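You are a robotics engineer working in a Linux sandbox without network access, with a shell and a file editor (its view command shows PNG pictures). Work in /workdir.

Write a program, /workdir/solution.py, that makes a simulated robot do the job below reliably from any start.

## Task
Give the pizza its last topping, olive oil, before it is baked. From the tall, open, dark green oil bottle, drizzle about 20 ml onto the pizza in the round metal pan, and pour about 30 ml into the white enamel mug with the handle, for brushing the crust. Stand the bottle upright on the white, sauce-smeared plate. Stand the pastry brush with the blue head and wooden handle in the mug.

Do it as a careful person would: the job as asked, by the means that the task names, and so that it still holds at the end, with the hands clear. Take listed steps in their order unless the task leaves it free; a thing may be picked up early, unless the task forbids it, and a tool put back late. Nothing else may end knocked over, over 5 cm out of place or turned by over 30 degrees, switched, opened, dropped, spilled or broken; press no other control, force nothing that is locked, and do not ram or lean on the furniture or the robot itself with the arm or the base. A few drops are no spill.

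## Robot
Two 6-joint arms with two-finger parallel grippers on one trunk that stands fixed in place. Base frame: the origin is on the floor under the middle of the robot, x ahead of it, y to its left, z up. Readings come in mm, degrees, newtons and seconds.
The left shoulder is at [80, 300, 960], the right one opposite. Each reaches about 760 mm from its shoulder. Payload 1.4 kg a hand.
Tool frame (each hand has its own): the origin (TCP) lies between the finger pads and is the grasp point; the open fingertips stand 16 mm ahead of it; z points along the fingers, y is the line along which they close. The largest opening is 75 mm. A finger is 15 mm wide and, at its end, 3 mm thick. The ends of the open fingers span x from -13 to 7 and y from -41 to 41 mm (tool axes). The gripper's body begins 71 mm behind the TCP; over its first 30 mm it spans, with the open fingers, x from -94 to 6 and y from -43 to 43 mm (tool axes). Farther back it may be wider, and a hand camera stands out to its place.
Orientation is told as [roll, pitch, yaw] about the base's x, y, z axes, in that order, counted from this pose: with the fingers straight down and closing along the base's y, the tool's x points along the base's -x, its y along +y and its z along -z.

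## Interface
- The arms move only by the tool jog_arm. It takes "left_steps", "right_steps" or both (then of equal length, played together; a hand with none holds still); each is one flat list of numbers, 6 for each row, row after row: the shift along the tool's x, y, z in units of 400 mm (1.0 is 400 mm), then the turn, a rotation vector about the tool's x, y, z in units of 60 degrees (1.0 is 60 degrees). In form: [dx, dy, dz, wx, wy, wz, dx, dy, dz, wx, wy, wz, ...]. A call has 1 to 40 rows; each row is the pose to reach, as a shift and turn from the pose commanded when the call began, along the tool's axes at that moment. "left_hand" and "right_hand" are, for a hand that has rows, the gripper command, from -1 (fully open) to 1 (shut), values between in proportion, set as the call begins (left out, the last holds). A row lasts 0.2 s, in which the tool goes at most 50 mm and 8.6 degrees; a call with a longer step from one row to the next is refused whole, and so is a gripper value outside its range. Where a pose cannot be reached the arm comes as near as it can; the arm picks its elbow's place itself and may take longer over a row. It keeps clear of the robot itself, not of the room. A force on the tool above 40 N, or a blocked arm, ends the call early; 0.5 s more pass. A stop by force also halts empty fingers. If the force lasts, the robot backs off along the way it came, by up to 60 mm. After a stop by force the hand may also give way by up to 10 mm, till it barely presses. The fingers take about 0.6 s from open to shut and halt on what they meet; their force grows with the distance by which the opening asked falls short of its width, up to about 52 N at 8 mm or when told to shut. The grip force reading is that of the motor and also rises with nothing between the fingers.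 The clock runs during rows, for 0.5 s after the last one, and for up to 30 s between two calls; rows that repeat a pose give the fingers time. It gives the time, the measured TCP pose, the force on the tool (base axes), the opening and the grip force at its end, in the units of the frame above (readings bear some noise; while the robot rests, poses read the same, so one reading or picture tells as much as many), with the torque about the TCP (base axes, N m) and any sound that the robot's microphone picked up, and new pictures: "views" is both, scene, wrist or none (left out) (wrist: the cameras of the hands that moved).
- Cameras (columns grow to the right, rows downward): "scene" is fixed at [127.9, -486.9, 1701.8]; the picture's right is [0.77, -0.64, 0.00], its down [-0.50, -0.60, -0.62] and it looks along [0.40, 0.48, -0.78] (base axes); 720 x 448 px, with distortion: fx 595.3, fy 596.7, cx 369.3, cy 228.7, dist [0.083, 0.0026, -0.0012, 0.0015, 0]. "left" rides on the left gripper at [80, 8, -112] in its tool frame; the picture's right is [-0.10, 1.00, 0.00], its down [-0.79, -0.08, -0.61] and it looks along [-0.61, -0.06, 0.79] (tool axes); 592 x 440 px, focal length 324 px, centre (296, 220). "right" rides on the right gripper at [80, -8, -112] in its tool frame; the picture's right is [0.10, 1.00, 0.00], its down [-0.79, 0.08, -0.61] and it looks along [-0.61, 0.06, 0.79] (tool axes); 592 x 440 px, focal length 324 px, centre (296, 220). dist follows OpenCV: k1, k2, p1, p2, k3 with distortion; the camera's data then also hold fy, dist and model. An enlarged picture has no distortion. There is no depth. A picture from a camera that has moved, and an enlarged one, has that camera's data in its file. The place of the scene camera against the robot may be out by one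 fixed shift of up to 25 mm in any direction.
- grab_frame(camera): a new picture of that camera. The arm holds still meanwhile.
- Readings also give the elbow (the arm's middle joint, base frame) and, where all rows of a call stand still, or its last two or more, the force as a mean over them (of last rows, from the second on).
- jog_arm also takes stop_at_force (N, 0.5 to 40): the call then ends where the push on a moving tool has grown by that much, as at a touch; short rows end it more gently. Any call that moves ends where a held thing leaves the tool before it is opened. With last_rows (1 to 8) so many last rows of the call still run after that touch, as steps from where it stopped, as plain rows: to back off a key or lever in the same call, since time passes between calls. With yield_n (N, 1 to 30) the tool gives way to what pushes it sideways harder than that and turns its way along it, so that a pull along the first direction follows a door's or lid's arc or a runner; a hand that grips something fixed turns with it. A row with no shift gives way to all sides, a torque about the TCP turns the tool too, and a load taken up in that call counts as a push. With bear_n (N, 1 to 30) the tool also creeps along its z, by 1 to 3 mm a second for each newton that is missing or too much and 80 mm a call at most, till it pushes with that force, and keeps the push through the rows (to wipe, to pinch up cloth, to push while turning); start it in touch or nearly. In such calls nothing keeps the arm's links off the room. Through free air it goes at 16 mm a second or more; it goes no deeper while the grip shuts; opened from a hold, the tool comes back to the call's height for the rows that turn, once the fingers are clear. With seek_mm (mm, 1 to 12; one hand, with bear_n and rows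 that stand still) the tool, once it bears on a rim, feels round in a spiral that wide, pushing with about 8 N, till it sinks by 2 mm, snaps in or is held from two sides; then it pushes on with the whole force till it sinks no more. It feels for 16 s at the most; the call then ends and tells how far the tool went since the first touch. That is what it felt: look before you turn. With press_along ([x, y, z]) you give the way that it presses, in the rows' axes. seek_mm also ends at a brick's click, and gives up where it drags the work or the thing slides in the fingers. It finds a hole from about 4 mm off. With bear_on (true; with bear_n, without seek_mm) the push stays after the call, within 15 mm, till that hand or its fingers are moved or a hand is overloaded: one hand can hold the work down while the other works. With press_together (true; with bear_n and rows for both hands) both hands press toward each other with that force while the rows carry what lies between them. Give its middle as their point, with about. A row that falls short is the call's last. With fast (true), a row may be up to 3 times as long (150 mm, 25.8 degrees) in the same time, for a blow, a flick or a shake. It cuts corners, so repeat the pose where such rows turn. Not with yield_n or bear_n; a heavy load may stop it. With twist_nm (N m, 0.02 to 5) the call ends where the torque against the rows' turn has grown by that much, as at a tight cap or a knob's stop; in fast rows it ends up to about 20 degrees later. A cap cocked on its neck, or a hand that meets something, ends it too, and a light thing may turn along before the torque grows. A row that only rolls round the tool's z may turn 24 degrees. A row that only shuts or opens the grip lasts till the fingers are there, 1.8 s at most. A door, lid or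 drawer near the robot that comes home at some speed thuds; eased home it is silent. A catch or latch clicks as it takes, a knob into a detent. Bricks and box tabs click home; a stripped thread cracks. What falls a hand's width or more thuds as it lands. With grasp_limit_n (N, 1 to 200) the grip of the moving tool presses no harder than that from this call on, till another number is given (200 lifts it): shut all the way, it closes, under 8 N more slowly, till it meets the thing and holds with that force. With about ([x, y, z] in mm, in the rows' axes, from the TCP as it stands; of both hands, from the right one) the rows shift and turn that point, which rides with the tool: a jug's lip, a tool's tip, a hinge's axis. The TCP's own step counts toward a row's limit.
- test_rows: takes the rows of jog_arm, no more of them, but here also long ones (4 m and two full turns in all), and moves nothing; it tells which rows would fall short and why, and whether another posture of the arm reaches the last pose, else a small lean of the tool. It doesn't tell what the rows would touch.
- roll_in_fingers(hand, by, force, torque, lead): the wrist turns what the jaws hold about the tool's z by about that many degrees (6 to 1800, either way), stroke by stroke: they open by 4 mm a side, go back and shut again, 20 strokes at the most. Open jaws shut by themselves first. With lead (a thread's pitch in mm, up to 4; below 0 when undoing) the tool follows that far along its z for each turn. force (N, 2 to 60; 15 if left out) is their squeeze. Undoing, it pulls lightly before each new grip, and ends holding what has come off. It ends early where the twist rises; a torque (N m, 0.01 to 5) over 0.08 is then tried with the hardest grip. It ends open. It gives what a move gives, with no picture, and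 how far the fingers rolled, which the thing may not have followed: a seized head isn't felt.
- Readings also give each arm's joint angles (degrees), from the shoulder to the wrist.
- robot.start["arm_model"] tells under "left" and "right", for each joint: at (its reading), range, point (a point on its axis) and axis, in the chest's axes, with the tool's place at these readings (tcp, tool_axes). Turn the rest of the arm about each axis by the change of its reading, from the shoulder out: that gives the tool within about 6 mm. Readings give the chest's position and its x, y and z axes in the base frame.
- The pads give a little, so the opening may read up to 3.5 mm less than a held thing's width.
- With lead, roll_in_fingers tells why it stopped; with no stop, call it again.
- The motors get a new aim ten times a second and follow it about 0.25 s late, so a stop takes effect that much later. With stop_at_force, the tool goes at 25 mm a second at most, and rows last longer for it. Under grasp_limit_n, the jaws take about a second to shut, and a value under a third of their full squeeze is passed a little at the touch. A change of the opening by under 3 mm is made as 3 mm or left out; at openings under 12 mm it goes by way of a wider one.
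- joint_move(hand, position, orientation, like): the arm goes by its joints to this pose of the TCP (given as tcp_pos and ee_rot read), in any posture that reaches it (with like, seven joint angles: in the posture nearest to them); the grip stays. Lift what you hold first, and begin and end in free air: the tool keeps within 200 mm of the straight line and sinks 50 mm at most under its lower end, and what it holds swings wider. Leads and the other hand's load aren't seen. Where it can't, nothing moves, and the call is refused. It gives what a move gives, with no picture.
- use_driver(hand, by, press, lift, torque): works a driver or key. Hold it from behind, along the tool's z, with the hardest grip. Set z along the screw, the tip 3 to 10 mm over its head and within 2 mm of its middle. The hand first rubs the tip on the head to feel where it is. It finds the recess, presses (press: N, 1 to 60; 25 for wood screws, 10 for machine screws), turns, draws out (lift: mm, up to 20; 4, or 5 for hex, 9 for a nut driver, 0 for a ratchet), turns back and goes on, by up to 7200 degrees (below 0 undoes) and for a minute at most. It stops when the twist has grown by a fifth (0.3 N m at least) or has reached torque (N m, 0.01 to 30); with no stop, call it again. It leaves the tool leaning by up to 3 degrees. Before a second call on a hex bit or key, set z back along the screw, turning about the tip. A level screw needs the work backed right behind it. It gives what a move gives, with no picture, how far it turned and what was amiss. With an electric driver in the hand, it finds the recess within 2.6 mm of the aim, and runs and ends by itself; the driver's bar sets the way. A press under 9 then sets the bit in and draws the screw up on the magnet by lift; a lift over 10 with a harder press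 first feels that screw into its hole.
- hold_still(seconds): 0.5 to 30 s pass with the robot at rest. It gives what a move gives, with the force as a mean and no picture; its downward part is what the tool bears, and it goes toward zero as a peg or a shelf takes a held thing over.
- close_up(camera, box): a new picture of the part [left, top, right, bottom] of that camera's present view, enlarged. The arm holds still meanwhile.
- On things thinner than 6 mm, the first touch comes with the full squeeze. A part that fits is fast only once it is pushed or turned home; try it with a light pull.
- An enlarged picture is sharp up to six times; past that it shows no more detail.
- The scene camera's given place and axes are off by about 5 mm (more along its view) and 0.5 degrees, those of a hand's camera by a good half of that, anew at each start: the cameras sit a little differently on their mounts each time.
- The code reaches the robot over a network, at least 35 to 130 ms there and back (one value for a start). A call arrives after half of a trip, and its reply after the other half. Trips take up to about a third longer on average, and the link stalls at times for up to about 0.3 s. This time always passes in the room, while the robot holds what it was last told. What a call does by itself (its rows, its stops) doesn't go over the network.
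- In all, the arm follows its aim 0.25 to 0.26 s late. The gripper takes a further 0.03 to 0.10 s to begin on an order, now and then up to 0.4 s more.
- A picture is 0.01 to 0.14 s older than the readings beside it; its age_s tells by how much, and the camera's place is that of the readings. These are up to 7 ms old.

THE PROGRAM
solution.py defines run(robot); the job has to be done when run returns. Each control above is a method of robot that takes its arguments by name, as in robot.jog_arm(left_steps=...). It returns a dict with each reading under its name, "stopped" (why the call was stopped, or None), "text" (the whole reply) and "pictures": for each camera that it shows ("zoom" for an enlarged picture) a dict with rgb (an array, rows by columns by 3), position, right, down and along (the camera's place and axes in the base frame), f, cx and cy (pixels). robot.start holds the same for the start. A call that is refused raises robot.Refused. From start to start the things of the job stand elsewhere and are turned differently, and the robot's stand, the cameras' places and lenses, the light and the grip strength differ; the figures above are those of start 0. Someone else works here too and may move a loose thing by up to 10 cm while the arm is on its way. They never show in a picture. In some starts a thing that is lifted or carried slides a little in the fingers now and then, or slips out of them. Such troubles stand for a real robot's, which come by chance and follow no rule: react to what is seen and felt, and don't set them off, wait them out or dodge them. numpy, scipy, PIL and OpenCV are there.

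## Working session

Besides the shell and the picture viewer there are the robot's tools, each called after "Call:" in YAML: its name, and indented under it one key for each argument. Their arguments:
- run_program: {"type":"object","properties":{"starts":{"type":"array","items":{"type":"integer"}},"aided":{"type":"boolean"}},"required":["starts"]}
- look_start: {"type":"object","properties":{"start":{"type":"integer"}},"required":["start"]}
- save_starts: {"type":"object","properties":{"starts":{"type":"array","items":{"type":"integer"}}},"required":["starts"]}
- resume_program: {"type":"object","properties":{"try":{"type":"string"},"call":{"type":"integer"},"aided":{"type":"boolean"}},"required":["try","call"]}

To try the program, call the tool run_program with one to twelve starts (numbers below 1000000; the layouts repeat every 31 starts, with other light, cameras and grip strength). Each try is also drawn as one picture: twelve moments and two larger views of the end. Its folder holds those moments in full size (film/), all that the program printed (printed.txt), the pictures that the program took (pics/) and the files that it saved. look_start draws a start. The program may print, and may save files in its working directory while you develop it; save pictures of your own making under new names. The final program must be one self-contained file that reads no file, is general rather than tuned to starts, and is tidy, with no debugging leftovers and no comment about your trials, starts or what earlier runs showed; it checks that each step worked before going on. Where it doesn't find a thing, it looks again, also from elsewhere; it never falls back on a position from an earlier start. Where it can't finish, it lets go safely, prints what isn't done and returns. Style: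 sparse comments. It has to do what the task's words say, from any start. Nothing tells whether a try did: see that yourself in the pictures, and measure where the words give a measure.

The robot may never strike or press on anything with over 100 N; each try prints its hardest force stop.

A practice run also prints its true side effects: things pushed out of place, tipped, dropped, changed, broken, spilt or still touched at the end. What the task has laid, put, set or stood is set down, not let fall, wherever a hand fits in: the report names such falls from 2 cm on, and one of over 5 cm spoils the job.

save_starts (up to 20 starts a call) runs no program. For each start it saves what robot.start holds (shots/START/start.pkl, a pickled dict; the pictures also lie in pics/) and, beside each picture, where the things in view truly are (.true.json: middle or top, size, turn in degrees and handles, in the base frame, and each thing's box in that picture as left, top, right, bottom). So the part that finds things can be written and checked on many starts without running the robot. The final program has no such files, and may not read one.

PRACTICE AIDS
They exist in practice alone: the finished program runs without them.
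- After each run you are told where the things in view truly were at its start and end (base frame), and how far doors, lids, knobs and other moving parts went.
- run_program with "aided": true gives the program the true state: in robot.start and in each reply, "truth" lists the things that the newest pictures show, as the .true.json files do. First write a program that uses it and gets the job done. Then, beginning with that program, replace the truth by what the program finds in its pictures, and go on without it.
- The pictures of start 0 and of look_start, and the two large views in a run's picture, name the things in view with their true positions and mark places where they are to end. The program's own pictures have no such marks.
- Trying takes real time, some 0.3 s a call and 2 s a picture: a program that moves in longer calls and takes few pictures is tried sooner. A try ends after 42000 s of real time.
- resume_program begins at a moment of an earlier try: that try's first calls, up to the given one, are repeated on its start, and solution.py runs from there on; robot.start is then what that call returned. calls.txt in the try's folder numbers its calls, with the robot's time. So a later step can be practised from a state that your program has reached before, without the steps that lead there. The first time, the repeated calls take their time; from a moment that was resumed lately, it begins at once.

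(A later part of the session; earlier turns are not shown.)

```bash
cd /workdir; cat src/moves.py src/bench.py
```

```text
GRIP_HEIGHT, NECK_HEIGHT, CARRY = 135.0, 255.0, 20.0
BOTTLE_BALLS = np.array([[0, 0, z, 39] for z in (36, 75, 115, 155, 190)] + [[0, 0, 238, 16], [0, 0, 274, 16]], float)
BRUSH_BALLS = np.array([[u, 0, 0, 18 if u > 40 else 12] for u in range(-92, 100, 22)], float)
BRUSH_TIP, PLATE_WELL = (103.0, 0.0, 0.0), 9.0
# Where the lip goes: how far short of the vessel's middle, and how far to each side.
STROKES = {"pan": ((-45.0, 65.0), (-20.0, 65.0), (0.0, 65.0), (25.0, 65.0), (50.0, 65.0), (70.0, 60.0), (90.0, 45.0)),
           "mug": ((0.0, 0.0),)}


@contextlib.contextmanager
def holding(arm, inside, shape, weight, centre=0.0):
    """Plan as if the arm held a thing whose pose in the tool's frame is inside."""
    before = arm.weight, arm.centre, arm.held
    arm.hold(inside, shape, weight, centre)
    try:
        yield
    finally:
        arm.weight, arm.centre, arm.held = before


def ease(space, poses, enough=-99.0):
    """How comfortably the arm passes these tool poses: 1 is ample, under 0 is impossible."""
    least, before = 9.0, None
    for T in poses:
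        q, room = space.arm.solve(T)
        least = min(least, room / 12.0)
        if least > max(0.0, enough):
            least = min(least, (space.room(q) - 2.0) / 25.0, (84.0 - abs(q[4] - 90.0)) / 15.0)
        if least <= max(0.0, enough) or (before is not None and abs(q - before).max() > 60.0):
            return -1.0
        before = q
    return least


def choose(options):
    """The best of (cost, rate, result), where rate(enough) gives the ease; as (worth, result) or None."""
    best = None
    for cost, rate, result in sorted(options, key=lambda option: option[0]):
        enough = best[0] + cost if best else 0.0
        if enough >= 1.0:
            break
        value = min(1.0, rate(enough))
        if value > max(0.0, enough):
            best = (value - cost, result)
    return best


def worth(choice):
    return choice[0] if choice else -1.0


def steps_at(T, steps):
    return [T @ step for step in steps]


def side_grip(pitch):
    return pose(ry(pitch) @ FLANGE, [0.0, 0.0, GRIP_HEIGHT])


def way_in(grip, back):
    """Steps from above and behind a bottle to its grip; x is the way of approach."""
    return [shifted(by) @ grip for by in ([-back, 0, 70.0], [-62.0, 0, 5.0], [-30.0, 0, 0], [0, 0, 0])]


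def grasp_options(space, B, grip):
    for quarter, back in itertools.product(range(4), (100.0, 66.0)):
        face = standing([0, 0, 0, 90.0 * quarter])
        steps = steps_at(face, way_in(grip, back))
        yield (100.0 - back) / 150.0, functools.partial(ease, space, steps_at(B, steps)), (steps, face)


def landing(space, stand, inside, steps):
    """The rate and the tool poses for setting a held thing down at this pose, and for leaving back along the steps."""
    down = [stand @ shifted([-0.4 * height, 0.0, height]) @ inv(inside) for height in (100.0, 58.0, 0.0)]
    out = [stand @ step @ inv(inside @ steps[-1]) for step in steps]

    def rate(enough):
        with holding(space.arm, inside, NOTHING, 0.0):
            value = ease(space, out, enough)
        return min(value, ease(space, down[:2], enough), space.arm.solve(down[-1])[1] / 12.0) if value > 0.0 else value

    return rate, (down, out)


def plate_options(space, plate, inside):
    """Ways to stand the held bottle on the plate."""
    outward = unit((plate - shoulder_of(space.arm.hand)) * [1, 1, 0])
    for short, turn, back in itertools.product(np.arange(0.0, 29.0, 4.0), range(-70, 71, 10), (100.0, 66.0)):
        stand = standing([*(plate + PLATE_WELL * UP - short * outward), heading_of(outward) + turn])
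        yield short / 40.0 + abs(turn) / 400.0 + (100.0 - back) / 200.0, *landing(space, stand, inside, way_in(inv(inside), back))


class Tipping:
    """Poses of a bottle that tips toward heading, with its lip over the spot at the tilt where oil starts."""

    def __init__(self, hand, spot, aside, sweep, heading, spin, onset):
        self.hand, self.spot, self.aside, self.sweep = hand, spot, aside, sweep
        self.heading, self.spin, self.onset = heading, spin, onset

    def turn(self, tilt):
        return rz(self.heading) @ ry(tilt) @ rz(self.spin)

    def at(self, tilt, across):
        """Across (-1 to 1) turns about the shoulder, so that a stroke leaves the tilt alone."""
        pivot = self.spot + 12.0 * UP - self.turn(self.onset) @ UP * (TALL - GRIP_HEIGHT)
        raised = 105.0 * max(0.0, 1.0 - (tilt / (self.onset - 6.0)) ** 2)
        shoulder = shoulder_of(self.hand)
        swing = rz(math.degrees((self.aside + self.sweep * across) / np.linalg.norm((self.spot - shoulder)[:2])))
        B = pose(self.turn(tilt), pivot + raised * UP - self.turn(tilt) @ UP * GRIP_HEIGHT)
        return pose(swing, shoulder - swing @ shoulder) @ B

    def stages(self):
        """From upright to the deepest tilt, across, and back."""
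        stages = [(part, -1.0) for part in (0.0, 0.25, 0.5, 0.75, 0.92, 1.08)]
        stages += [(1.08, 1.0), (0.75, 1.0), (0.4, 0.5), (0.0, 0.0)] * bool(self.sweep)
        return [(part * self.onset, across) for part, across in stages]


def tipping_options(space, name, foot, inside, onset, wish=0.0, aside=0.0, like=None):
    """Ways to pour: best toward the other arm, like an earlier way, and wish mm short of the vessel's middle."""
    hand = space.arm.hand
    out = unit((foot - shoulder_of(hand)) * [1, 1, 0])
    for (short, sweep), height, side, turn, skew in itertools.product(
            STROKES[name], (125.0, 140.0, 160.0), (-90.0, 90.0), range(-60, 61, 12), (0.0, 8.0, 15.0, 30.0)):
        spot, spin = foot - short * out + height * UP, side * (1.0 - skew / 90.0)
        tip = Tipping(hand, spot, aside, sweep, heading_of(out) + turn - side, spin, onset)
        rate = lambda enough, tip=tip: ease(space, (tip.at(*stage) @ inv(inside) for stage in tip.stages()[::-1]), enough)
        cost = abs(short - wish) / 300.0 + (height - 125.0) / 250.0 + skew / 60.0 + abs(turn) / 1000.0 + 0.3 * (side * SIDE[hand] > 0.0)
        yield cost + (min(0.3, angle(tip.turn(90.0), like.turn(90.0)) / 40.0) if like else 0.0), rate, tip


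def neck_grips():
    for heading, pitch in itertools.product(range(0, 360, 15), (70.0, 55.0, 40.0, 25.0, 10.0)):
        grip = pose(rz(heading) @ ry(pitch) @ FLANGE, NECK_HEIGHT * UP)
        yield (70.0 - pitch) / 400.0, [grip @ shifted(-back * UP) for back in (100.0, 60.0, 0.0)]


def brush_grips(places, leans, rolls):
    """Steps, in the brush's frame, to grips that have the fingertips at the table."""
    for along, lean, roll, flip in itertools.product(places, leans, rolls, (0.0, 180.0)):
        R = rx(roll) @ ry(lean) @ rz(flip) @ DOWN
        tips = np.array([[-9.0, 0.0, 16.0], [4.0, 0.0, 16.0]]) @ R.T
        grip = pose(R, [along, 0.0, 8.0 * abs(math.sin(math.radians(roll))) - 6.0] - tips[tips[:, 2].argmin()])
        steps = [shifted(0.5 * back * (UP - R[:, 2])) @ grip for back in (100.0, 40.0, 0.0)]
        yield abs(along - places[0]) / 200.0 + abs(lean) / 180.0 + abs(roll) / 35.0, steps


def carry_options(space, start, goal, grips):
    """Ways to take a thing at start, carry it just off the table and leave it at goal."""
    turn = rotvec(start[:3, :3].T @ goal[:3, :3])
    way = [pose(start[:3, :3] @ turned(turn * t), start[:3, 3] * (1 - t) + goal[:3, 3] * t) for t in np.linspace(0, 1, 4)]
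    for cost, steps in grips:
        poses = [start @ steps[0], *(shifted(rise * UP) @ T @ steps[-1] for T in way for rise in (0.0, CARRY)), goal @ steps[0]]
        yield cost, functools.partial(ease, space, poses), steps


def mug_way(mug, heading, lean):
    """Brush poses on the way into the mug, the last one leaning on its rim."""
    R, out = rz(heading) @ ry(90.0 - lean), rz(heading)[:, 0]
    last = 76.0 * math.tan(math.radians(lean)) - 32.0
    return [pose(R, mug + side * out + rise * UP - 103.0 * R[:, 0]) for side, rise in ((0.0, 135.0), (0.3 * last, 80.0), (last, 8.0))]


def brush_in_mug(view, mug):
    poses = [mug_way(mug, heading, lean)[-1] for heading in range(0, 360, 5) for lean in (30.0, 34.0, 38.0, 42.0)]
    return max(brush_score(view, mug[2], K, mug[2] + 85.0) for K in poses) > 0.2


def mug_options(space, mug, inside):
    for heading, lean in itertools.product(range(0, 360, 10), (24.0, 30.0, 36.0)):
        poses = [K @ inv(inside) for K in mug_way(mug, heading, lean)]
        poses.append(shifted(25.0 * UP) @ poses[-1] @ shifted([0.0, 0.0, -60.0]))
        yield (lean - 24.0) / 40.0, functools.partial(ease, space, poses), (poses, None)


def viewpoints(space, target, rise, far, headings=None, hidden=(), seed=0):
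    """Joint angles from which the camera sees the target past the hidden spheres, best first.

    rise, far and headings, each as (wished, tolerance), tell where the camera lies from the target."""
    arm, random, count = space.arm, np.random.default_rng(seed), 6000
    spans = [random.normal(0.0, 1.3, count).clip(-3.0, 3.0) for _ in range(3)]
    up, reach = np.radians(rise[0] + rise[1] * spans[0]), far[0] + far[1] * spans[1]
    round_ = np.radians(random.choice(headings[0], count) + headings[1] * spans[2] if headings else random.uniform(0.0, 360.0, count))
    ways = np.c_[np.cos(up) * np.cos(round_), np.cos(up) * np.sin(round_), np.sin(up)]
    pixels = np.c_[random.uniform(-110.0, 110.0, count), random.uniform(85.0, 115.0, count) - HEIGHT / 2, np.full(count, FOCAL)]
    hidden = np.reshape(hidden, (-1, 4))
    along = np.clip(ways @ (hidden[:, :3] - target).T, 0.0, reach[:, None])
    clear = np.linalg.norm(target + along[..., None] * ways[:, None] - hidden[:, :3], axis=2) > hidden[:, 3]
    frame = lambda ahead, top: np.array([ahead, unit(np.cross(top, ahead)), np.cross(ahead, unit(np.cross(top, ahead)))]).T
    for k in np.argsort(spans[0] ** 2 + spans[1] ** 2 + spans[2] ** 2 * bool(headings) + (pixels[:, 0] / 150.0) ** 2):
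        if not clear[k].all():
            continue
        seen = frame(arm.mount[:3, :3] @ unit(pixels[k]), np.array([-1.0, 0.0, 0.0]))
        for roll in (0.0, -30.0, 30.0, -60.0, 60.0, -90.0, 90.0):
            R = frame(-ways[k], UP) @ rx(roll) @ seen.T
            T = pose(R, target + reach[k] * ways[k] - R @ arm.mount[:3, 3])
            q, room = arm.solve(T)
            if room > 3.0 and abs(q[4] - 90.0) < 72.0 and space.room(q) > 28.0:
                yield q
                break


# How high over the table an arm stays: on its ways, and at its work (as a rule, and where that will not do).
HIGH, LOW = 80.0, (38.0, 16.0)
MIDDLE, HALF = (560.0, 100.0), 620.0
THINGS = ("pan", "plate", "mug", "bottle", "brush")
POSTS = (("pan", 185.0, 46.0), ("plate", 101.0, 20.0), ("mug", 46.0, 80.0), ("mug", 78.0, 70.0),
         ("bottle", 39.0, 205.0), ("bottle", 16.0, 290.0))
# For each thing: the height to look at, and the camera's wished rise and distance.
SIGHTS = {"pan": (44.0, (50.0, 12.0), (480.0, 60.0)), "plate": (15.0, (45.0, 12.0), (400.0, 70.0)),
          "mug": (85.0, (50.0, 12.0), (340.0, 60.0)), "bottle": (140.0, (22.0, 9.0), (450.0, 50.0)),
          "brush": (5.0, (60.0, 12.0), (380.0, 60.0))}


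class Bench:
    """Both arms, and the poses of the things that stand on the table."""

    def __init__(self, robot):
        self.arms = [Arm(robot, hand) for hand in SIDE]
        self.table, self.at, self.clutter, self.lost, self.mishaps, self.low = None, {}, None, False, 0, LOW[0]

    def other(self, arm):
        return self.arms[arm is self.arms[0]]

    def space(self, arm, busy=()):
        """Free air, beside the other arm as it is and as it will be (busy)."""
        other = self.other(arm)
        return Space(arm, self.table + HIGH, self.posts(), other, [other.aim, *busy], None)

    def low_space(self, arm, without=None, gap=None):
        return Space(arm, self.table + self.low, self.posts(without), self.other(arm), [], gap)

    def posts(self, without=None):
        return np.array([[*self.at[name][:2, 3], radius, self.table + top] for name, radius, top in POSTS
                         if name in self.at and name != without])

    def travel(self, arm, goal, make_room=True):
        """Go through free air to these joint angles; a bottle stays upright, a brush is not carried over the pizza."""
        if abs(arm.aim - goal).max() < 0.1:
            return
        other, loaded, rules = self.other(arm), arm.weight > 2.0, [lambda q: True]
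        if loaded:
            rules = [lambda q: fk(arm.hand, q)[2, :3] @ unit(arm.held[-1, :3] - arm.held[0, :3]) > 0.93]
        elif len(arm.held):
            apart = lambda q: np.linalg.norm((apply(arm.pose_at(q), arm.held[:, :3].mean(0)) - self.at["pan"][:3, 3])[:2])
            least = min(220.0, apart(arm.aim) - 10.0, apart(goal) - 10.0)
            rules.insert(0, lambda q: apart(q) > least)
        find = lambda: next(filter(None, (self.space(arm).route(arm.aim, goal, allowed=rule) for rule in rules)), None)
        path = find()
        if path is None and make_room and not len(other.held):
            self.travel(other, REST, False)
            path = find()
        if path is None:
            raise Failure(f"no free way for the {arm.hand} arm")
        arm.follow(path, speed=0.7 if loaded else 1.0, rest=1)

    def watch(self, eye, target, rise, far, headings=None, busy=(), seed=0):
        """Bring a camera to see the target, clear of the joint angles (busy) that the other arm will have."""
        other = self.other(eye)
        hidden = [sphere for q in busy or [other.aim] for sphere in other.spheres(q)
                  if np.linalg.norm(sphere[:3] - target) > sphere[3] + 25.0]
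        if "bottle" in self.at and np.linalg.norm((self.at["bottle"][:3, 3] - target)[:2]) > 60.0:
            hidden += list(np.c_[apply(self.at["bottle"], BOTTLE_BALLS[:, :3]), BOTTLE_BALLS[:, 3] + 20.0])
        found = viewpoints(self.space(eye, busy), target, rise, far, headings, hidden, seed + 10 * self.mishaps)
        for q in itertools.islice(found, 0, 12, 3):
            path = self.space(eye).route(eye.aim, q)
            if path:
                eye.follow(path, rest=1)
                return True
        return False

    def meet(self, arm, goals, *view):
        """Bring the arm to the first of its goals; tells whether the other one's camera has the view for all of them."""
        eye = self.other(arm)
        watching = self.watch(eye, *view, goals)
        if not watching:
            self.travel(eye, REST)
        before = eye.aim
        self.travel(arm, goals[0])
        return (watching and eye.aim is before) or self.watch(eye, *view, goals)

    def picture(self, eye, target, zoom=1.0, of_load=False):
        """A view without the other arm and, unless that is what is looked at, its load."""
        view, other = eye.look(target, zoom), self.other(eye)
        view.hide(other.spheres(other.aim)[len(other.held) * of_load:], apply(inv(view.T), target)[2])
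        return view

    def sight(self, name):
        return np.array([*self.at[name][:2, 3], self.table + SIGHTS[name][0]])

    def recognise(self, name, views, half, middle=None):
        """The thing's pose within half (mm) of the middle, or else of its last place; None if it is not seen."""
        middle = np.array([*(self.at[name][:2, 3] if middle is None else middle), self.table])
        near = half < 30.0
        if name == "brush":
            found, score = find_brush(views, middle, half, self.at[name] if near else None)
            return found if score > (0.4 if near else 0.33) else None
        if name == "bottle":
            found, score = fit_bottle(views, self.at[name], half, (-8.0, 0.0, 8.0)) if near else find_bottle(views, middle, half)
            return found if score > 0.28 else None
        feet = [foot for foot, _ in rim_candidates(name, views, middle, half, 3)] + [middle] * near
        foot, share = max((fit_rim(name, views, foot, 0.5) for foot in feet), key=lambda fit: fit[1])
        return shifted(foot) if share > 0.42 else None

    def round_of_views(self, arms, poses, go):
        views = []
        for arm, q in itertools.product(arms, poses):
            go(arm, q)
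            views.append(arm.look())
        return views

    def survey(self):
        """Look over the table, calibrate both arms on what they see and find the things."""
        for arm in self.arms:
            rise(arm, 1085.0)
        for arm in sorted(self.arms, key=lambda arm: -abs(arm.told[1, 3])):
            arm.follow([REST])
        views = []
        for poses in (SURVEY, SURVEY_AGAIN):
            views += self.round_of_views(self.arms, poses, lambda arm, q: arm.follow([q], rest=1))
            self.table = calibrate(self.arms, views, MIDDLE, HALF)
            for arm in self.arms:
                arm.aim = arm.joints()
            found = {name: self.recognise(name, views, HALF, MIDDLE) for name in THINGS}
            self.at = {name: T for name, T in found.items() if T is not None}
            if len(self.at) == len(THINGS):
                self.clutter = clutter_map(views, np.array([*MIDDLE, self.table]), HALF)
                return
        raise Failure("did not find the " + ", ".join(name for name in THINGS if name not in self.at))

    def locate(self, name):
        """Find a thing anew near its last place, from more and more sides."""
        views, target = [], self.sight(name)
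        self.mishaps += 1
        eyes = sorted((arm for arm in self.arms if not len(arm.held)), key=lambda arm: np.linalg.norm(shoulder_of(arm.hand) - target))
        _, up, far = SIGHTS[name]
        for n in range(6):
            eye = eyes[n % len(eyes)]
            wish = ([n * 137.0], 45.0) if views else None
            if self.watch(eye, target, up, (far[0] + 30.0 + 15.0 * n, far[1]), wish, seed=n):
                views.append(self.picture(eye, target))
                found = self.recognise(name, views[-3:], 140.0 + 30.0 * n) if len(views) > (name == "bottle") else None
                if found is not None:
                    self.at[name] = found
                    return
        raise Failure(f"lost sight of the {name}")

    def still_there(self, name, eyes, planned):
        """Look again and keep what is seen; tells whether a plan made for that pose still holds."""
        found = self.recognise(name, [self.picture(eye, self.sight(name)) for eye in eyes], 12.0)
        if found is not None:
            self.at[name] = found
        self.lost = found is None
        return not self.lost and np.linalg.norm((found - planned)[:2, 3]) < 16.0 and angle(found, planned) < 12.0

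    def reach(self, arm, name, steps, gap):
        """Go through the steps (tool poses in the thing's frame), looking before each; False if the thing has moved."""
        planned, other = self.at[name], self.other(arm)
        goals = [arm.solve(planned @ step)[0] for step in steps]
        if name == "bottle":
            sides = [heading_of((planned @ steps[-1])[:, 2]) + turn for turn in (-75.0, 75.0)]
            self.travel(arm, REST)
            eyes = [arm] + [other] * self.meet(arm, goals, self.sight(name), *SIGHTS[name][1:], (sides, 25.0))
        else:
            self.travel(other, REST)
            self.travel(arm, goals[0])
            eyes = [arm]
        for k, step in enumerate(steps[1:]):
            if not self.still_there(name, eyes, planned) or arm.solve(self.at[name] @ steps[-1])[1] < -3.0:
                self.withdraw(arm, [planned @ back for back in steps[:k + 1]])
                if self.lost:
                    self.locate(name)
                return False
            if gap < 75.0 and k == len(steps) - 2:
                arm.open(gap)
            arm.glide(self.at[name] @ step, speed=0.4)
            if name == "bottle" or k < len(steps) - 2:
                arm.settle()
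        return True

    def withdraw(self, arm, poses):
        """Back along the poses from the last to the first, keeping the offset that the tool has from the last."""
        offset = arm.pose_at(arm.aim) @ inv(poses[-1])
        if len(poses) > 1:
            arm.follow([arm.solve(offset @ T)[0] for T in poses[-2::-1]], speed=0.5)
        if arm.gap < 70.0 and not len(arm.held):
            arm.open(75.0)
```

```bash
cd /workdir; cat src/carry.py src/job.py
```

```text
# For what is carried: its spheres, its weight and the height of its centre; its outline.
LOADS = {"bottle": (BOTTLE_BALLS, 8.9, 108.0), "brush": (BRUSH_BALLS, 0.0, 0.0)}
OUTLINES = {"bottle": np.vstack([ring(np.zeros(3), 16.0 * k, 6 * k + 1) for k in range(4)]),
            "brush": np.array([[u, v, 0.0] for u in range(-110, 111, 10) for v in range(-24, 25, 12)])}
# For each part that is gripped: the fingers' opening beside it, and its least and greatest width.
BODY, NECK, HANDLE, HEAD = (75.0, 55.0, 67.0), (75.0, 20.0, 34.0), (44.0, 8.0, 24.0), (64.0, 14.0, 42.0)


class Carrier(Bench):
    """Takes, carries and sets down one thing at a time."""

    def __init__(self, robot):
        super().__init__(robot)
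        self.holder, self.load, self.opening, self.missing = None, None, None, None
        # The load's pose in the tool, where it came from, the steps to its grip, and its true frame in the one used for these.
        self.inside, self.home, self.steps, self.frame = None, None, None, None

    @staticmethod
    def touch_down(arm, T, width):
        """Sink from this pose till the fingertips stand on the table, and again once they are nearly shut."""
        poses = (shifted(-depth * UP) @ T for depth in np.arange(8.0, 45.0, 6.0))
        arm.sink(poses)
        arm.open(width + 2.0)
        arm.sink(poses)

    def pick(self, arm, name, steps, part, face=np.eye(4)):
        """Go in through the steps and shut the fingers; True if they hold the thing by that part."""
        self.opening, least, most = part
        if not self.reach(arm, name, steps, self.opening):
            return False
        if name == "brush":
            self.touch_down(arm, self.at[name] @ steps[-1], most)
        arm.open(0.0, rows=6)
        if not least < arm.gap < most:
            arm.open(self.opening)
            self.withdraw(arm, steps_at(self.at[name], steps))
            self.locate(name)
            return False
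        self.holder, self.load, self.home, self.frame = arm, name, self.at.pop(name) @ face, inv(face)
        self.steps = steps_at(self.frame, steps)
        self.inside, arm.width = inv(self.steps[-1]), arm.gap
        arm.hold(self.inside, *LOADS[name])
        return True

    def lift(self, by):
        arm = self.holder
        arm.aim = arm.joints()
        arm.glide(shifted(by * UP) @ arm.pose_at(arm.aim), speed=0.25, ease=6)
        if self.load == "bottle":
            arm.weigh()

    def set_down(self, out):
        """Lower the load by feel to the last of these tool poses, hand its weight over, let go and leave along them."""
        arm, T, weight = self.holder, out[-1], self.holder.weight
        arm.settle()
        start = arm.pose_at(arm.aim)
        aside, height = (start - T)[:3, 3] * [1, 1, 0], start[2, 3] - T[2, 3]
        touched = arm.sink(shifted(aside * np.interp(z, [CARRY, max(height, CARRY + 1.0)], [0.0, 1.0]) + z * UP) @ T
                           for z in np.arange(height - 8.0, min(height, 0.0) - 50.0, -8.0))
        if touched:
            arm.weight = 0.0
            arm.glide(shifted(-arm.miss()[2] * UP) @ arm.pose_at(arm.aim), speed=0.2, ease=8)
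        if not touched or arm.miss()[2] > 12.0:
            arm.weight = weight
            arm.glide(start, speed=0.4, ease=6)
            raise Failure(f"found nothing under the {self.load}")
        self.release(arm.tool(), (T @ self.inside)[2, 3])
        arm.relax()
        arm.follow([arm.aim], rest=1)
        arm.open(self.opening, rows=5)
        self.withdraw(arm, out)

    def release(self, T, height):
        """Count the load as standing free at this height under the tool pose."""
        now = T @ self.inside @ shifted(inv(self.inside)[2, 3] * UP) @ self.frame
        self.at[self.load] = standing([*now[:2, 3], height, heading_of(now[:, 0])])
        self.holder.unload()
        self.holder = None

    def let_down(self):
        """Set the load down right under where it hangs."""
        T = self.holder.pose_at(self.holder.aim)
        T = shifted((self.home - T @ self.inside)[2, 3] * UP) @ T
        self.set_down(steps_at(T @ inv(self.steps[-1]), self.steps))

    def free_places(self, name, start, moves):
        """(cost, pose) of places for a thing, by the clutter under its outline where it did not lie at the start."""
        outline, posts = OUTLINES[name], self.posts(name)[:, :3]
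        if name == "bottle":
            posts = np.vstack([posts, np.c_[apply(self.at["brush"], BRUSH_BALLS[:, :3])[:, :2], BRUSH_BALLS[:, 3]]])
        for dx, dy, turn in moves:
            goal = shifted([dx, dy, 0.0]) @ start @ standing([0, 0, 0, turn])
            points = apply(goal, outline)
            new = np.linalg.norm(points[:, None] - apply(start, outline), axis=2).min(1) > 8.0
            room = np.linalg.norm(points[:, None, :2] - posts[:, :2], axis=2) - posts[:, 2]
            if (room.min(1) > np.where(new, 0.0, -14.0)).all():
                yield 1.5 * (self.clutter(points) * new).mean() + math.hypot(dx, dy) / 500.0 + abs(turn) / 600.0, goal

    def shift(self, name, moves, grips, part, benefit):
        """Move a thing that lies badly for its use to a better place; False if there is none."""
        start, options = self.at[name], []
        places = list(self.free_places(name, start, moves))
        for arm in self.arms:
            space = self.low_space(arm, name, part[0] if name == "brush" else None)
            usable = [(cost, steps) for cost, steps in grips if ease(space, steps_at(start, steps)) > 0.0]
            for cost, goal in places if usable else ():
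                carry = functools.cache(functools.partial(lambda *what: choose(carry_options(*what)), space, start, goal, usable))
                rate = lambda enough, carry=carry, goal=goal: min(worth(carry()), benefit(goal)) if worth(carry()) > enough else -1.0
                options.append((cost, rate, (arm, carry, goal)))
        best = choose(options)
        if best:
            arm, carry, goal = best[1]
            if self.pick(arm, name, carry()[1], part):
                self.lift(CARRY)
                arm.glide(shifted(CARRY * UP) @ goal @ self.steps[-1], speed=0.3)
                self.set_down(steps_at(goal, self.steps))
        return bool(best)

    def put_back(self):
        """Leave the load where it was taken, or near there if something has come in the way."""
        arm = self.holder
        for name in list(self.at):
            if np.linalg.norm((self.at[name] - self.home)[:2, 3]) < (335.0 if name == "pan" else 240.0):
                self.locate(name)
        space = self.low_space(arm, None, self.opening if self.load == "brush" else None)
        moves = itertools.product(range(-90, 91, 30), range(-120, 121, 30), range(-40, 41, 20))
        options = [(cost, *landing(space, stand, self.inside, self.steps))
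                   for cost, stand in self.free_places(self.load, self.home, moves)]
        best = choose(options)
        if not best and self.load == "bottle":
            best = choose(plate_options(space, self.at["plate"][:3, 3], self.inside))
        if not best:
            raise Failure(f"no free place for the {self.load}")
        down, out = best[1]
        self.travel(self.other(arm), REST)
        self.travel(arm, arm.solve(down[0])[0])
        arm.glide(down[1], speed=0.4)
        self.set_down(out)

    def hover(self, name, plan):
        """Bring the load to the first of the tool poses that plan() chooses, with the other camera on the vessel.

        Gives the vessel's pose for which the choice was made, and the choice."""
        arm = self.holder
        for _ in range(4):
            planned, best = self.at[name], plan()
            if not best:
                raise Failure(f"the {name} is out of reach")
            poses = best[1][0]
            sides = [heading_of(poses[0][:, 1]) + turn for turn in (0.0, 180.0)]
            goals = [arm.solve(T)[0] for T in poses]
            if not any(self.meet(arm, goals, self.sight(name), *view) for view in (
                    (*SIGHTS[name][1:], (sides, 40.0)), ((45.0, 14.0), (480.0, 90.0), None))):
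                raise Failure(f"no view of the {name}")
            if self.still_there(name, [self.other(arm)], planned):
                return planned, best[1]
            if self.lost:
                self.locate(name)
        raise Failure(f"the {name} does not stay in its place")

    def back_off(self, arm):
        """Leave the things on the table: upward with a load, else back along the fingers."""
        T, (back, up) = arm.pose_at(arm.aim), (0.0, 100.0) if arm is self.holder else (80.0, 25.0)
        if arm.spheres(arm.aim)[:, 2].min() < self.table + 200.0 or self.space(arm).room(arm.aim) < 0.0:
            paths = (arm.line(T, shifted(part * up * UP) @ T @ shifted(-part * back * UP)) for part in (1.0, 0.6, 0.3))
            arm.follow(next(filter(None, paths), [arm.aim]), speed=0.4)

    def rest(self):
        for arm in sorted(self.arms, key=lambda arm: -arm.told[2, 3]):
            self.travel(arm, REST)

    def recover(self):
        """After a mishap: empty the hands safely, rest the arms and find again what was lost."""
        self.mishaps += 1
        if self.table is None:
            return
        if self.holder:
            arm, self.missing = self.holder, self.load
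            if arm.gap < EMPTY:
                self.release(arm.tool(), self.home[2, 3])
                arm.follow([arm.aim], ease=4)
            else:
                if arm.gap < arm.width - 10.0 and self.load == "bottle":
                    self.inside = self.inside @ shifted((GRIP_HEIGHT - NECK_HEIGHT) * UP)
                    arm.hold(self.inside, *LOADS["bottle"])
                arm.width = arm.gap
                T, taken = arm.tool(), self.home @ self.steps[-1]
                if (T @ self.inside)[2, 3] < self.table + 40.0 or np.linalg.norm((T - taken)[:2, 3]) + 2.0 * angle(T, taken) < 40.0:
                    self.let_down()
                else:
                    self.back_off(arm)
                    self.put_back()
        for arm in self.arms:
            arm.open(min(75.0, arm.gap + HANDLE[0]))
            self.back_off(arm)
            arm.open(75.0)
        self.rest()
        if self.missing:
            self.locate(self.missing)
            self.missing = None


DOSES = {"pan": 20.0, "mug": 30.0}
# The strokes on the pizza: how far short of its middle, and how far aside.
LINES = np.array([[-45.0, 0.0], [25.0, -45.0], [25.0, 45.0], [50.0, 0.0], [-20.0, -45.0], [-20.0, 45.0]])
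OIL_WEIGHT, LEVELS = 0.009, np.arange(70.0, 215.0, 0.2)


def extra_tilt(amount):
    """Degrees past the onset at which one stroke gives this many millilitres."""
    return 1.6 + (max(amount, 0.8) / 3.1) ** (1 / 2.3)


class Job(Carrier):
    def __init__(self, robot):
        super().__init__(robot)
        # The bottle's pose in the tool as last seen, its label's print, and the headings and heights from which to gauge.
        self.seen, self.print, self.angles = None, None, [(96.0, 165.0), (108.0, 150.0), (118.0, 185.0), (130.0, 135.0)]
        # Millilitres in the bottle at first and at the last gauging; the stroke that is not gauged yet; the tilt's error.
        self.full, self.volume, self.unbooked, self.bias = None, None, None, 0.0
        self.strokes, self.tips, self.doubts = {name: [] for name in DOSES}, {}, 0

    def later_worth(self, arm, grip):
        """How well both pours and the landing go with this grip."""
        space = self.low_space(arm, "bottle")
        with holding(arm, inv(grip), *LOADS["bottle"]):
            value = worth(choose(plate_options(space, self.at["plate"][:3, 3], inv(grip)))) + 0.15
            for name in DOSES:
                if value > -0.5:
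                    value = min(value, worth(choose(tipping_options(space, name, self.at[name][:3, 3], inv(grip), 84.0))) + 0.45)
        return value

    def take_bottle(self):
        for attempt in range(7):
            grips = [(arm, side_grip(pitch)) for arm in self.arms for pitch in (12.0, 16.0, 20.0, 23.0)]
            grips = [(arm, grip, value) for arm, grip in grips for value in [self.later_worth(arm, grip)] if value > -0.5]
            if not grips:
                raise Failure("no arm reaches the pizza, the mug and the plate with the bottle")

            def best_grasp(B):
                found = [(choose(grasp_options(self.low_space(arm, "bottle"), B, grip)), arm, value) for arm, grip, value in grips]
                return max(found, key=lambda option: min(worth(option[0]), option[2]) + 0.1 * (worth(option[0]) + option[2]))

            way, arm, _ = best_grasp(self.at["bottle"])
            moves = itertools.product(range(-60, 121, 30), range(-120, 121, 30), (0.0, -22.0, 22.0, -45.0, 45.0))
            if worth(way) < 0.15 and attempt < 4 and self.shift(
                    "bottle", moves, list(neck_grips()), NECK, lambda B: worth(best_grasp(B)[0]) - max(0.0, worth(way))):
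                continue
            if way is None:
                break
            if self.pick(arm, "bottle", way[1][0], BODY, way[1][1]):
                self.print = None
                self.lift(100.0)
                return self.check_hold()
        raise Failure("could not take the bottle")

    def check_hold(self):
        """See that the bottle has come up with the fingers; what stays in doubt after two new grips is left to the gauging."""
        B = self.holder.tool() @ self.inside
        views = [self.picture(eye, apply(B, 100.0 * UP), of_load=True) for eye in self.arms]
        found, score = fit_held(bottle_score, views, B, self.frame, 75, True)
        self.doubts = 0 if score > 0.3 else self.doubts + 1
        if 0 < self.doubts < 3 or score > 0.3 and (B - found)[2, 3] > 18.0:
            raise Failure("the bottle has slid in the fingers")

    def gauge(self, expected):
        """Show the bottle to the other camera: notes how it sits in the hand, and gives the oil in it.

        A first reading, or one far from the expected loss, counts only when another agrees with it."""
        arm, eye, s = self.holder, self.other(self.holder), SIDE[self.holder.hand]
        B = standing([480.0, 0.0, self.table + 110.0, 65.0 * s])
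        readings = []
        for turn, height in self.angles * 2:
            q, target = arm.solve(B @ inv(self.inside))[0], apply(B, height * UP)
            if self.meet(arm, [q], target, (25.0, 3.0), (275.0, 25.0), ([turn * s], 6.0)):
                arm.follow([q], rest=3)
                views = [self.picture(eye, target, zoom, True) for zoom in (1.0, 2.0)[bool(self.print):]]
                for view in views:
                    view.hide_finger(arm.tool(), arm.gap)
                if self.print:
                    found, score = fit_held(self.print.score, views, arm.tool() @ self.seen, self.frame, 45, False)
                else:
                    found, score = fit_held(bottle_score, views, arm.tool() @ self.inside, self.frame, 45, True)
                level = score > (0.45 if self.print else 0.29) and oil_level(views[-1], found @ self.frame, LEVELS)
                if level:
                    volume = volume_under(UP, level)
                    likely = self.volume and -3.0 < self.volume - volume < 5.0 + 1.5 * expected
                    if likely or any(abs(volume - earlier) < 6.0 for side, earlier in readings if side != turn or not self.print):
                        self.refit(inv(arm.tool()) @ found)
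                        self.print = self.print or Print(views[-1], found @ self.frame)
                        return volume
                    readings.append((turn, volume))
            self.angles.append(self.angles.pop(0))
        raise Failure("cannot see the oil's level")

    def refit(self, seen):
        """Follow a slide of the bottle between the fingers."""
        middle, turn = GRIP_HEIGHT * UP, rotvec(self.inside[:3, :3].T @ seen[:3, :3])[1]
        self.seen, slide = seen, (apply(inv(self.inside) @ seen, middle) - middle) * [1, 0, 1]
        if np.linalg.norm(slide) > 2.0 or abs(turn) > 0.6:
            self.inside = self.inside @ pose(ry(turn), middle + slide) @ shifted(-middle)
            self.holder.hold(self.inside, BOTTLE_BALLS, self.holder.weight, LOADS["bottle"][2])

    def has_slid(self):
        grip = inv(self.inside)
        return np.linalg.norm((grip - self.steps[-1])[:3, 3]) > 24.0 or angle(grip, self.steps[-1]) > 7.0

    def measure(self):
        """Gauge the bottle, and book what the last stroke took from it."""
        name, aimed = self.unbooked or (None, 0.0)
        volume = self.gauge(aimed)
        if name:
            amount = self.volume - volume
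            self.strokes[name].append(amount)
            short = extra_tilt(aimed) - extra_tilt(amount)
            self.bias += (0.45 if short > 0.0 else 0.8) * short - 0.05
            self.holder.weight -= OIL_WEIGHT * amount
        self.full, self.volume, self.unbooked = self.full or volume, volume, None

    def stroke(self, name, amount):
        """Tip the bottle for a second, far enough for this amount, unless the vessel has moved by then."""
        arm, volume, extra = self.holder, self.full - sum(map(sum, self.strokes.values())), extra_tilt(amount) + self.bias
        line = LINES[len(self.strokes[name]) % len(LINES)] * (name == "pan")

        def plan():
            best = choose(tipping_options(self.low_space(arm), name, self.at[name][:3, 3], self.inside,
                                          onset_tilt(volume, 90.0), *line, self.tips.get(name)))
            return best and (best[0], ([best[1].at(*stage) @ inv(self.inside) for stage in best[1].stages()], best[1]))

        planned, (_, tip) = self.hover(name, plan)
        self.tips[name] = tip
        by, tilt = self.at[name] @ inv(planned), onset_tilt(volume, tip.spin) + extra
        joints = lambda tilt, across: arm.solve(by @ tip.at(tilt, across) @ inv(self.inside))[0]
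        tilt_of = lambda T: math.degrees(math.acos(min(1.0, T[2] @ self.inside[:, 2])))
        first, last, roll = joints(tilt, -1.0), joints(tilt, 1.0), np.eye(6)[5]
        roll /= tilt_of(arm.pose_at(first + roll)) - tilt_of(arm.pose_at(first))
        tilts, across = np.linspace(0.0, tilt - 20.0, 14), -1.0
        try:
            arm.follow([joints(t, across) for t in tilts] + [first - 9.0 * roll], speed=0.6, ease=5, rest=2)
            if self.still_there(name, [self.other(arm)], planned):
                late = tilt_of(arm.pose_at(arm.aim)) - tilt_of(arm.tool())
                time = np.arange(0.2, 3.7, 0.2)
                turns = np.interp(time, [0.0, 0.8, 1.4, 2.4, 3.2], [-9.0, late - 2.5, late, late, -9.0])
                self.unbooked, across = (name, amount), 1.0
                arm.play(first + np.outer(turns, roll) + np.outer(time / time[-1], last - first), rest=6)
        finally:
            back = tilts[tilts <= tilt_of(arm.tool())][::-1]
            arm.follow([joints(t, across * t / tilts[-1] if across > 0.0 else across) for t in back], speed=0.6)

    def dose(self, name):
        """Pour in strokes, gauging the bottle after each, till the amount is there."""
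        for _ in range(20):
            if self.holder is None:
                self.take_bottle()
            if self.unbooked or not self.print:
                self.measure()
            wanted = DOSES[name] - sum(self.strokes[name])
            if wanted < 0.09 * DOSES[name]:
                return print(f"{name}: {sum(self.strokes[name]):.1f} ml of oil")
            if self.has_slid():
                self.put_back()
                self.bias -= 0.25
            else:
                share = 0.45 if self.strokes[name] else 0.33
                self.stroke(name, max(2.0, share * wanted))
        raise Failure("the oil does not run")

    def put_bottle(self):
        if self.holder is None:
            self.take_bottle()
        arm, eye = self.holder, self.other(self.holder)
        for _ in range(4):
            planned, (down, out) = self.hover(
                "plate", lambda: choose(plate_options(self.low_space(arm), self.at["plate"][:3, 3], self.inside)))
            arm.glide(down[1], speed=0.4)
            if self.still_there("plate", [eye], planned):
                break
            arm.glide(down[0], speed=0.4)
        else:
            raise Failure("the plate does not stay in its place")
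        self.set_down(steps_at(self.at["plate"] @ inv(planned), out))
        self.travel(arm, REST)
        self.locate("bottle")
        if np.linalg.norm((self.at["bottle"] - self.at["plate"])[:2, 3]) > 50.0:
            raise Failure("the bottle is not on the plate")

    def take_brush(self):
        for attempt in range(8):
            options = []
            for arm in self.arms:
                spaces = self.low_space(arm, None, HANDLE[0]), self.low_space(arm)
                for cost, steps in brush_grips((-58.0, -25.0), (0.0, -15.0, 15.0, -30.0, -42.0), (0.0, -10.0, 10.0)):
                    into = functools.cache(functools.partial(
                        lambda *what: worth(choose(mug_options(*what))), spaces[1], self.at["mug"][:3, 3], inv(steps[-1])))
                    options.append((cost, spaces[0], into, (arm, steps)))

            def best_grasp(K):
                def rate(space, into, steps, enough):
                    value = ease(space, steps_at(K, steps), enough)
                    return min(value, into()) if value > 0.0 else value
                return choose((cost, functools.partial(rate, space, into, way[1]), way) for cost, space, into, way in options)

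            way = best_grasp(self.at["brush"])
            moves = list(itertools.product(range(-180, 61, 30), range(-90, 91, 30), range(-90, 91, 30)))
            shifts = (self.shift("brush", moves, list(brush_grips(places, range(-45, 46, 5), range(-24, 25, 8))), part,
                                 lambda K: worth(best_grasp(K)) - max(0.0, worth(way)))
                      for places, part in (((15.0, -15.0, 32.0, -60.0, -88.0), HANDLE), ((60.0, 76.0, 90.0), HEAD)))
            if worth(way) < 0.05 and attempt < 6 and any(itertools.islice(shifts, 1 if way else 2)):
                continue
            if way is None:
                if self.low == LOW[-1]:
                    break
                self.low = LOW[-1]
            elif self.pick(way[1][0], "brush", way[1][1], HANDLE):
                return self.withdraw(self.holder, steps_at(self.home, self.steps))
        raise Failure("could not take the brush")

    def put_brush(self):
        self.take_brush()
        arm, eye = self.holder, self.other(self.holder)

        def plan():
            with holding(arm, self.inside, NOTHING, 0.0):
                return choose(mug_options(self.low_space(arm), self.at["mug"][:3, 3], self.inside))

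        for _ in range(4):
            planned, (poses, _) = self.hover("mug", plan)
            arm.settle()
            expected = arm.tool() @ self.inside
            found = fit_held_brush(self.picture(eye, self.sight("mug"), of_load=True), self.table, expected, inv(self.inside))
            if found is None:
                raise Failure("cannot see the brush in the hand")
            if np.linalg.norm(apply(found, BRUSH_TIP) - apply(expected, BRUSH_TIP)) < 12.0:
                break
            self.inside = inv(arm.tool()) @ found
            arm.hold(self.inside, *LOADS["brush"])
        poses = steps_at(self.at["mug"] @ inv(planned), poses)
        arm.glide(poses[1], speed=0.4)
        arm.settle()
        arm.glide(poses[2], speed=0.3)
        arm.settle(2.5, 2)
        self.at["brush"], self.missing, self.holder = standing([*self.at["mug"][:2, 3], self.home[2, 3], 0.0]), "brush", None
        arm.unload()
        arm.open(50.0, rows=6)
        arm.glide(poses[3], speed=0.4)
        arm.open(75.0)
        self.travel(arm, REST)
        for n in range(4):
            target = self.sight("mug") + 30.0 * UP
            if n == 0 or self.watch(eye, target, (35.0, 10.0), (400.0, 50.0), ([n * 120.0], 40.0)):
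                if brush_in_mug(self.picture(eye, target), self.at["mug"][:3, 3]):
                    self.missing = None
                    return
        raise Failure("the brush is not in the mug")


def run(robot):
    job = Job(robot)
    todo = [("find the things", job.survey), ("drizzle oil onto the pizza", lambda: job.dose("pan")),
            ("pour oil into the mug", lambda: job.dose("mug")), ("stand the bottle on the plate", job.put_bottle),
            ("stand the brush in the mug", job.put_brush)]
    for attempt in range(14):
        try:
            if attempt:
                job.recover()
            while todo and attempt < 11:
                todo[0][1]()
                del todo[0]
            if job.table is not None:
                job.rest()
            break
        except (Failure, robot.Refused, ValueError, cv2.error) as trouble:
            print("Trouble:", trouble)
    print("Not done: " + "; ".join(step for step, _ in todo) if todo else "Done.")
```

```bash
cd /workdir; cat all27.sh; echo ------; cat t77.py; echo ------; cat t82.py; echo ------; cat src/dbg.py; echo -----; cat src/x8.py; echo ----; cat src/x9.py; echo ----; cat mk.sh; cat lg.sh; nproc
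```

```text
#!/bin/bash
(timeout 570 python t27.py $1 $(seq 0 2 30) > /tmp/a.txt 2>&1 & timeout 570 python t27.py $1 $(seq 1 2 29) > /tmp/b.txt 2>&1; wait); cat /tmp/a.txt /tmp/b.txt | cut -c1-${2:-220}
------
from t27 import *
err=pickle.load(open('runs/020_start47/rec.pkl','rb'))['error']
for x,y,yaw in ((759.1,412.8,-167.3),(775,400,-165),(790,380,-165),(740,470,-165),(760,400,15),(760,400,100)):
    w=world(47); w['K']=S.standing([x,y,746,yaw]); w['B']=S.standing([*w['plate'][:2],749,0])
    D=Dry(47,w,err); t=time.time()
    try: D.J.put_brush(); r='ok'
    except S.Failure as e: r='FAIL '+str(e)
    print(x,y,yaw,r,*D.ev,D.J.opening,'cpu %.0f'%(time.time()-t),flush=True)
------
from off import *
rng=np.random.default_rng(0)
for d in sys.argv[1:]:
    rec,A,V=load(d,lambda k,e:e['by'][1] in('locate',) or e['by'][1:3]==['still_there','reach'] or 'survey' in e['by'])
    table=[float(l.split()[1].strip('(,').replace('np.float64(','').strip(')')) for l in open(d+'/log.txt') if l.startswith('survey')][0]
    sets=[[v for v in V if v and 'survey' in v.by]]
    for a,b in zip(V,V[1:]):
        if a and b and 'survey' not in a.by and a.by[1]==b.by[1] and (a.by[1]=='locate' or a.arm is not b.arm and a.arm.hand=='right' and V[a.n-2] is None or 0): sets.append([a,b])
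    for vs in sets:
        t=[t for v in vs for t in v.truth or () if 'bottle' in t['name']]
        if not t or t[-1]['tilt']>0: continue
        t=t[-1]; out=[]; sv=len(vs)>2
        mid=np.array([*S.MIDDLE,table]) if sv else np.array([*(t['centre'][:2]+rng.normal(0,float(os.environ.get('N',12)),2)),table])
        for S.LW in (0,0.5,1.0):
            t0=time.time(); B,s=S.find_bottle(vs,mid,620 if sv else 170)
            out.append('%4.0f %5.0f s%.2f l%5.2f t%.0f'%(np.linalg.norm(B[:2,3]-t['centre'][:2]),(S.heading_of(B[:,0])-t['yaw']+180)%360-180,s,S.label_score(vs,B)[0],time.time()-t0))
        print(d[-2:],vs[-1].n,vs[-1].by[1][:6],*out,sep=' | ',flush=True)
------


import pickle, time as _time
np.set_printoptions(precision=1, suppress=True, linewidth=170)
REC = {'views': [], 'notes': []}
LOGF = open('log.txt', 'w')
def log(*a):
    print(*a, file=LOGF); LOGF.flush()
def note(tag, **k):
    REC['notes'].append((tag, len(REC['views']), k))
_look = Arm.look
def _traced(self, *a, **k):
    import sys
    v = _look(self, *a, **k)
    v.n = len(REC['views']); f = sys._getframe(1); names = []
    while f and len(names) < 4:
        names.append(f.f_code.co_name); f = f.f_back
    REC['views'].append(dict(hand=v.arm.hand, q=v.q, told=v.told, T=v.T, f=v.f, centre=v.centre, by=names, clock=self.clock, truth=REC.get('truth'), sig=v.rgb[::97, ::89].copy()))
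    return v
Arm.look = _traced
_calibrate = calibrate
def calibrate(arms, views, *a):
    r = _calibrate(arms, views, *a)
    for v in views: REC['views'][v.n]['T'] = v.T
    return r
class Spy:
    def __init__(s, robot): s.r = robot; s.start = robot.start; s.Refused = robot.Refused; s.n = 0; REC['truth0'] = REC['truth'] = robot.start.get('truth'); REC['calls'] = []
    def __getattr__(s, n):
        f = getattr(s.r, n)
        def g(**k):
            r = f(**k); s.n += 1
            if r.get('truth'): REC['truth'] = r['truth']
            REC['calls'].append((n, k, {a: b for a, b in r.items() if a != 'pictures'}))
            return r
        return g
def dump(arms):
    out = dict(REC); out.pop('arm', 0)
    out['error'] = {a.hand: a.error for a in arms}; out['mount'] = {a.hand: a.mount for a in arms}
    pickle.dump(out, open('rec.pkl', 'wb'))
-----


def traced(cls, name, show=lambda a, r: r):
    f = getattr(cls, name) if isinstance(cls, type) else globals()[name]
    def g(*a, **k):
        t = _time.process_time()
        try:
            r = f(*a, **k)
        except Failure as e:
            log(name, 'RAISED', e); raise
        log(name, show(a, r), 'n%d' % len(REC['views']), 'c%d' % len(REC['calls']), 'cpu%.1f' % (_time.process_time() - t)); return r
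    if isinstance(cls, type): setattr(cls, name, g)
    else: globals()[name] = g
pz = lambda T: None if T is None else np.r_[T[:3, 3], heading_of(T[:, 0])]
J = lambda: REC['arm']
def true(name):
    return [(t['centre'], t['yaw'], t['tilt']) for t in REC.get('truth') or () if name in t['name']]
traced(None, 'fit_bottle', lambda a, r: (pz(r[0]), round(r[1], 2)))
traced(None, 'find_brush', lambda a, r: (pz(r[0]), round(r[1], 2)))
traced(None, 'fit_held', lambda a, r: (note('gauge', B=a[2], labels=a[3], C=r[0]) or '', apply(inv(a[2]) @ r[0], GRIP_HEIGHT * UP) - GRIP_HEIGHT * UP, rotvec((inv(a[2]) @ r[0])[:3, :3]), round(r[1], 2)))
traced(None, 'fit_held_brush', lambda a, r: (note('brush', K=a[2], grip=a[3], F=r) or '', r is not None and (apply(r, BRUSH_TIP) - apply(a[2], BRUSH_TIP), rotvec((inv(a[2]) @ r)[:3, :3]), '%.2f %.2f' % (brush_score(a[0], a[1], a[2], 0), brush_score(a[0], a[1], r, 0))), pz(a[2]), true('brush')))
traced(None, 'brush_in_mug', lambda a, r: (r, '%.2f' % max(brush_score(a[0], a[1][2], mug_way(a[1], h, l)[-1], a[1][2] + 85) for h in range(0, 360, 5) for l in (30, 34, 38, 42))))
traced(None, 'oil_level')
traced(Bench, 'recognise', lambda a, r: (a[1], pz(r)))
traced(Bench, 'survey', lambda a, r: (a[0].table, {n: pz(T) for n, T in a[0].at.items()}))
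traced(Bench, 'watch', lambda a, r: (a[1].hand, r, a[1].aim))
traced(Carrier, 'pick', lambda a, r: (a[1].hand, a[2], r, a[1].gap))
traced(Carrier, 'shift', lambda a, r: (a[1], r))
traced(Carrier, 'set_down', lambda a, r: (a[0].load, pz(a[0].at[a[0].load]), true(a[0].load)))
traced(Job, 'check_hold', lambda a, r: (r, pz(a[0].holder.tool() @ a[0].inside), true('bottle')))
traced(Arm, 'sink', lambda a, r: (r, a[0].clock, a[0].tool()[:3, 3], a[0].miss()))
traced(Carrier, 'let_down'); traced(Carrier, 'put_back'); traced(Carrier, 'recover')
traced(Arm, 'settle', lambda a, r: (a[0].hand, a[0].clock, a[0].tool()[:3, 3], a[0].miss()))
traced(Arm, 'glide', lambda a, r: (a[0].hand, a[0].clock, a[0].tool()[:3, 3], a[0].miss()))
traced(Arm, 'open', lambda a, r: (a[0].hand, a[0].clock, a[0].gap, a[0].miss()))
traced(Arm, 'weigh', lambda a, r: a[0].weight)
traced(Job, 'measure', lambda a, r: ('V %.1f' % a[0].volume, {n: np.array(s) for n, s in a[0].strokes.items()}, 'bias %.2f' % a[0].bias, inv(a[0].inside)[:3, 3], a[0].holder.clock))
_play = Arm.play
def _spied(self, rows, ease=2, rest=0):
    if rest != 6:
        return _play(self, rows, ease, rest)
    import sys
    v = sys._getframe(1).f_locals; job = v['self']; tip = v['tip']
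    row = dict(name=v['name'], extra=v['extra'], late=v['late'], tilt=v['tilt'], volume=v['volume'], spin=tip.spin, spot=tip.spot, heading=tip.heading, off=self.aim - self.joints(), miss=self.miss(), q=self.aim,
               inside=job.inside, seen=job.seen, grip=job.steps[-1], roll=v['roll'][5], lip=apply(self.tool() @ job.inside, TALL * UP), foot=job.at[v['name']][:3, 3], truth=true('bottle'), bias=job.bias, hand=self.hand)
    if EXPERIMENT:
        first, last, roll, late = v['first'], v['last'], v['roll'], v['late']; row['pre'] = []; at = -9.0
        for to, n in ((late - 3.4, 5), (late - 2.3, 2)):
            _play(self, first + np.outer(np.linspace(at, to, n + 1)[1:], roll), 2, 1); at = to
            w = self.look(); e = job.other(self).look(apply(self.tool() @ job.inside, 255 * UP), 2.5)
            row['pre'].append(dict(own=w.n, eye=e.n, to=to, tool=self.tool(), tilt=v['tilt_of'](self.tool())))
        time = np.arange(0.2, 2.9, 0.2); turns = np.interp(time, [0.0, 0.6, 1.6, 2.4], [at, late, late, -9.0])
        _play(self, first + np.outer(turns, roll) + np.outer(time / time[-1], last - first), 2, 6)
    else:
        _play(self, rows, ease, rest)
    row['after'] = v['tilt_of'](self.pose_at(self.aim)) - v['tilt_of'](self.tool()); row['off_after'] = self.aim - self.joints()
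    note('stroke', **row); log('STROKE', row['name'], 'extra %.2f late %.2f after %.2f skew %.0f' % (row['extra'], row['late'], row['after'], 90 - abs(tip.spin)), tip.spot - row['foot'], row['miss'], self.clock)
Arm.play = _spied
_init = Job.__init__
def _caught(self, robot):
    REC['arm'] = self;  _init(self, robot)
Job.__init__ = _caught
_run = run
def run(robot):
    robot = Spy(robot)
    try:
        _run(robot)
    finally:
        dump(J().arms)
----

EXPERIMENT = False
----
#!/bin/bash
cd /workdir/src; cat "$@" > ../solution.py; python -c "import ast;ast.parse(open('/workdir/solution.py').read())"; wc -l ../solution.py
#!/bin/bash
# lg.sh run pattern
for d in /workdir/runs/$1_start*; do echo == ${d##*/}; grep -E "$2" $d/log.txt | sed "s/np.float64//g;s/array//g;s/np\.//g;s/[()',]//g;s/  */ /g" | cut -c1-${3:-150}; done
2
```

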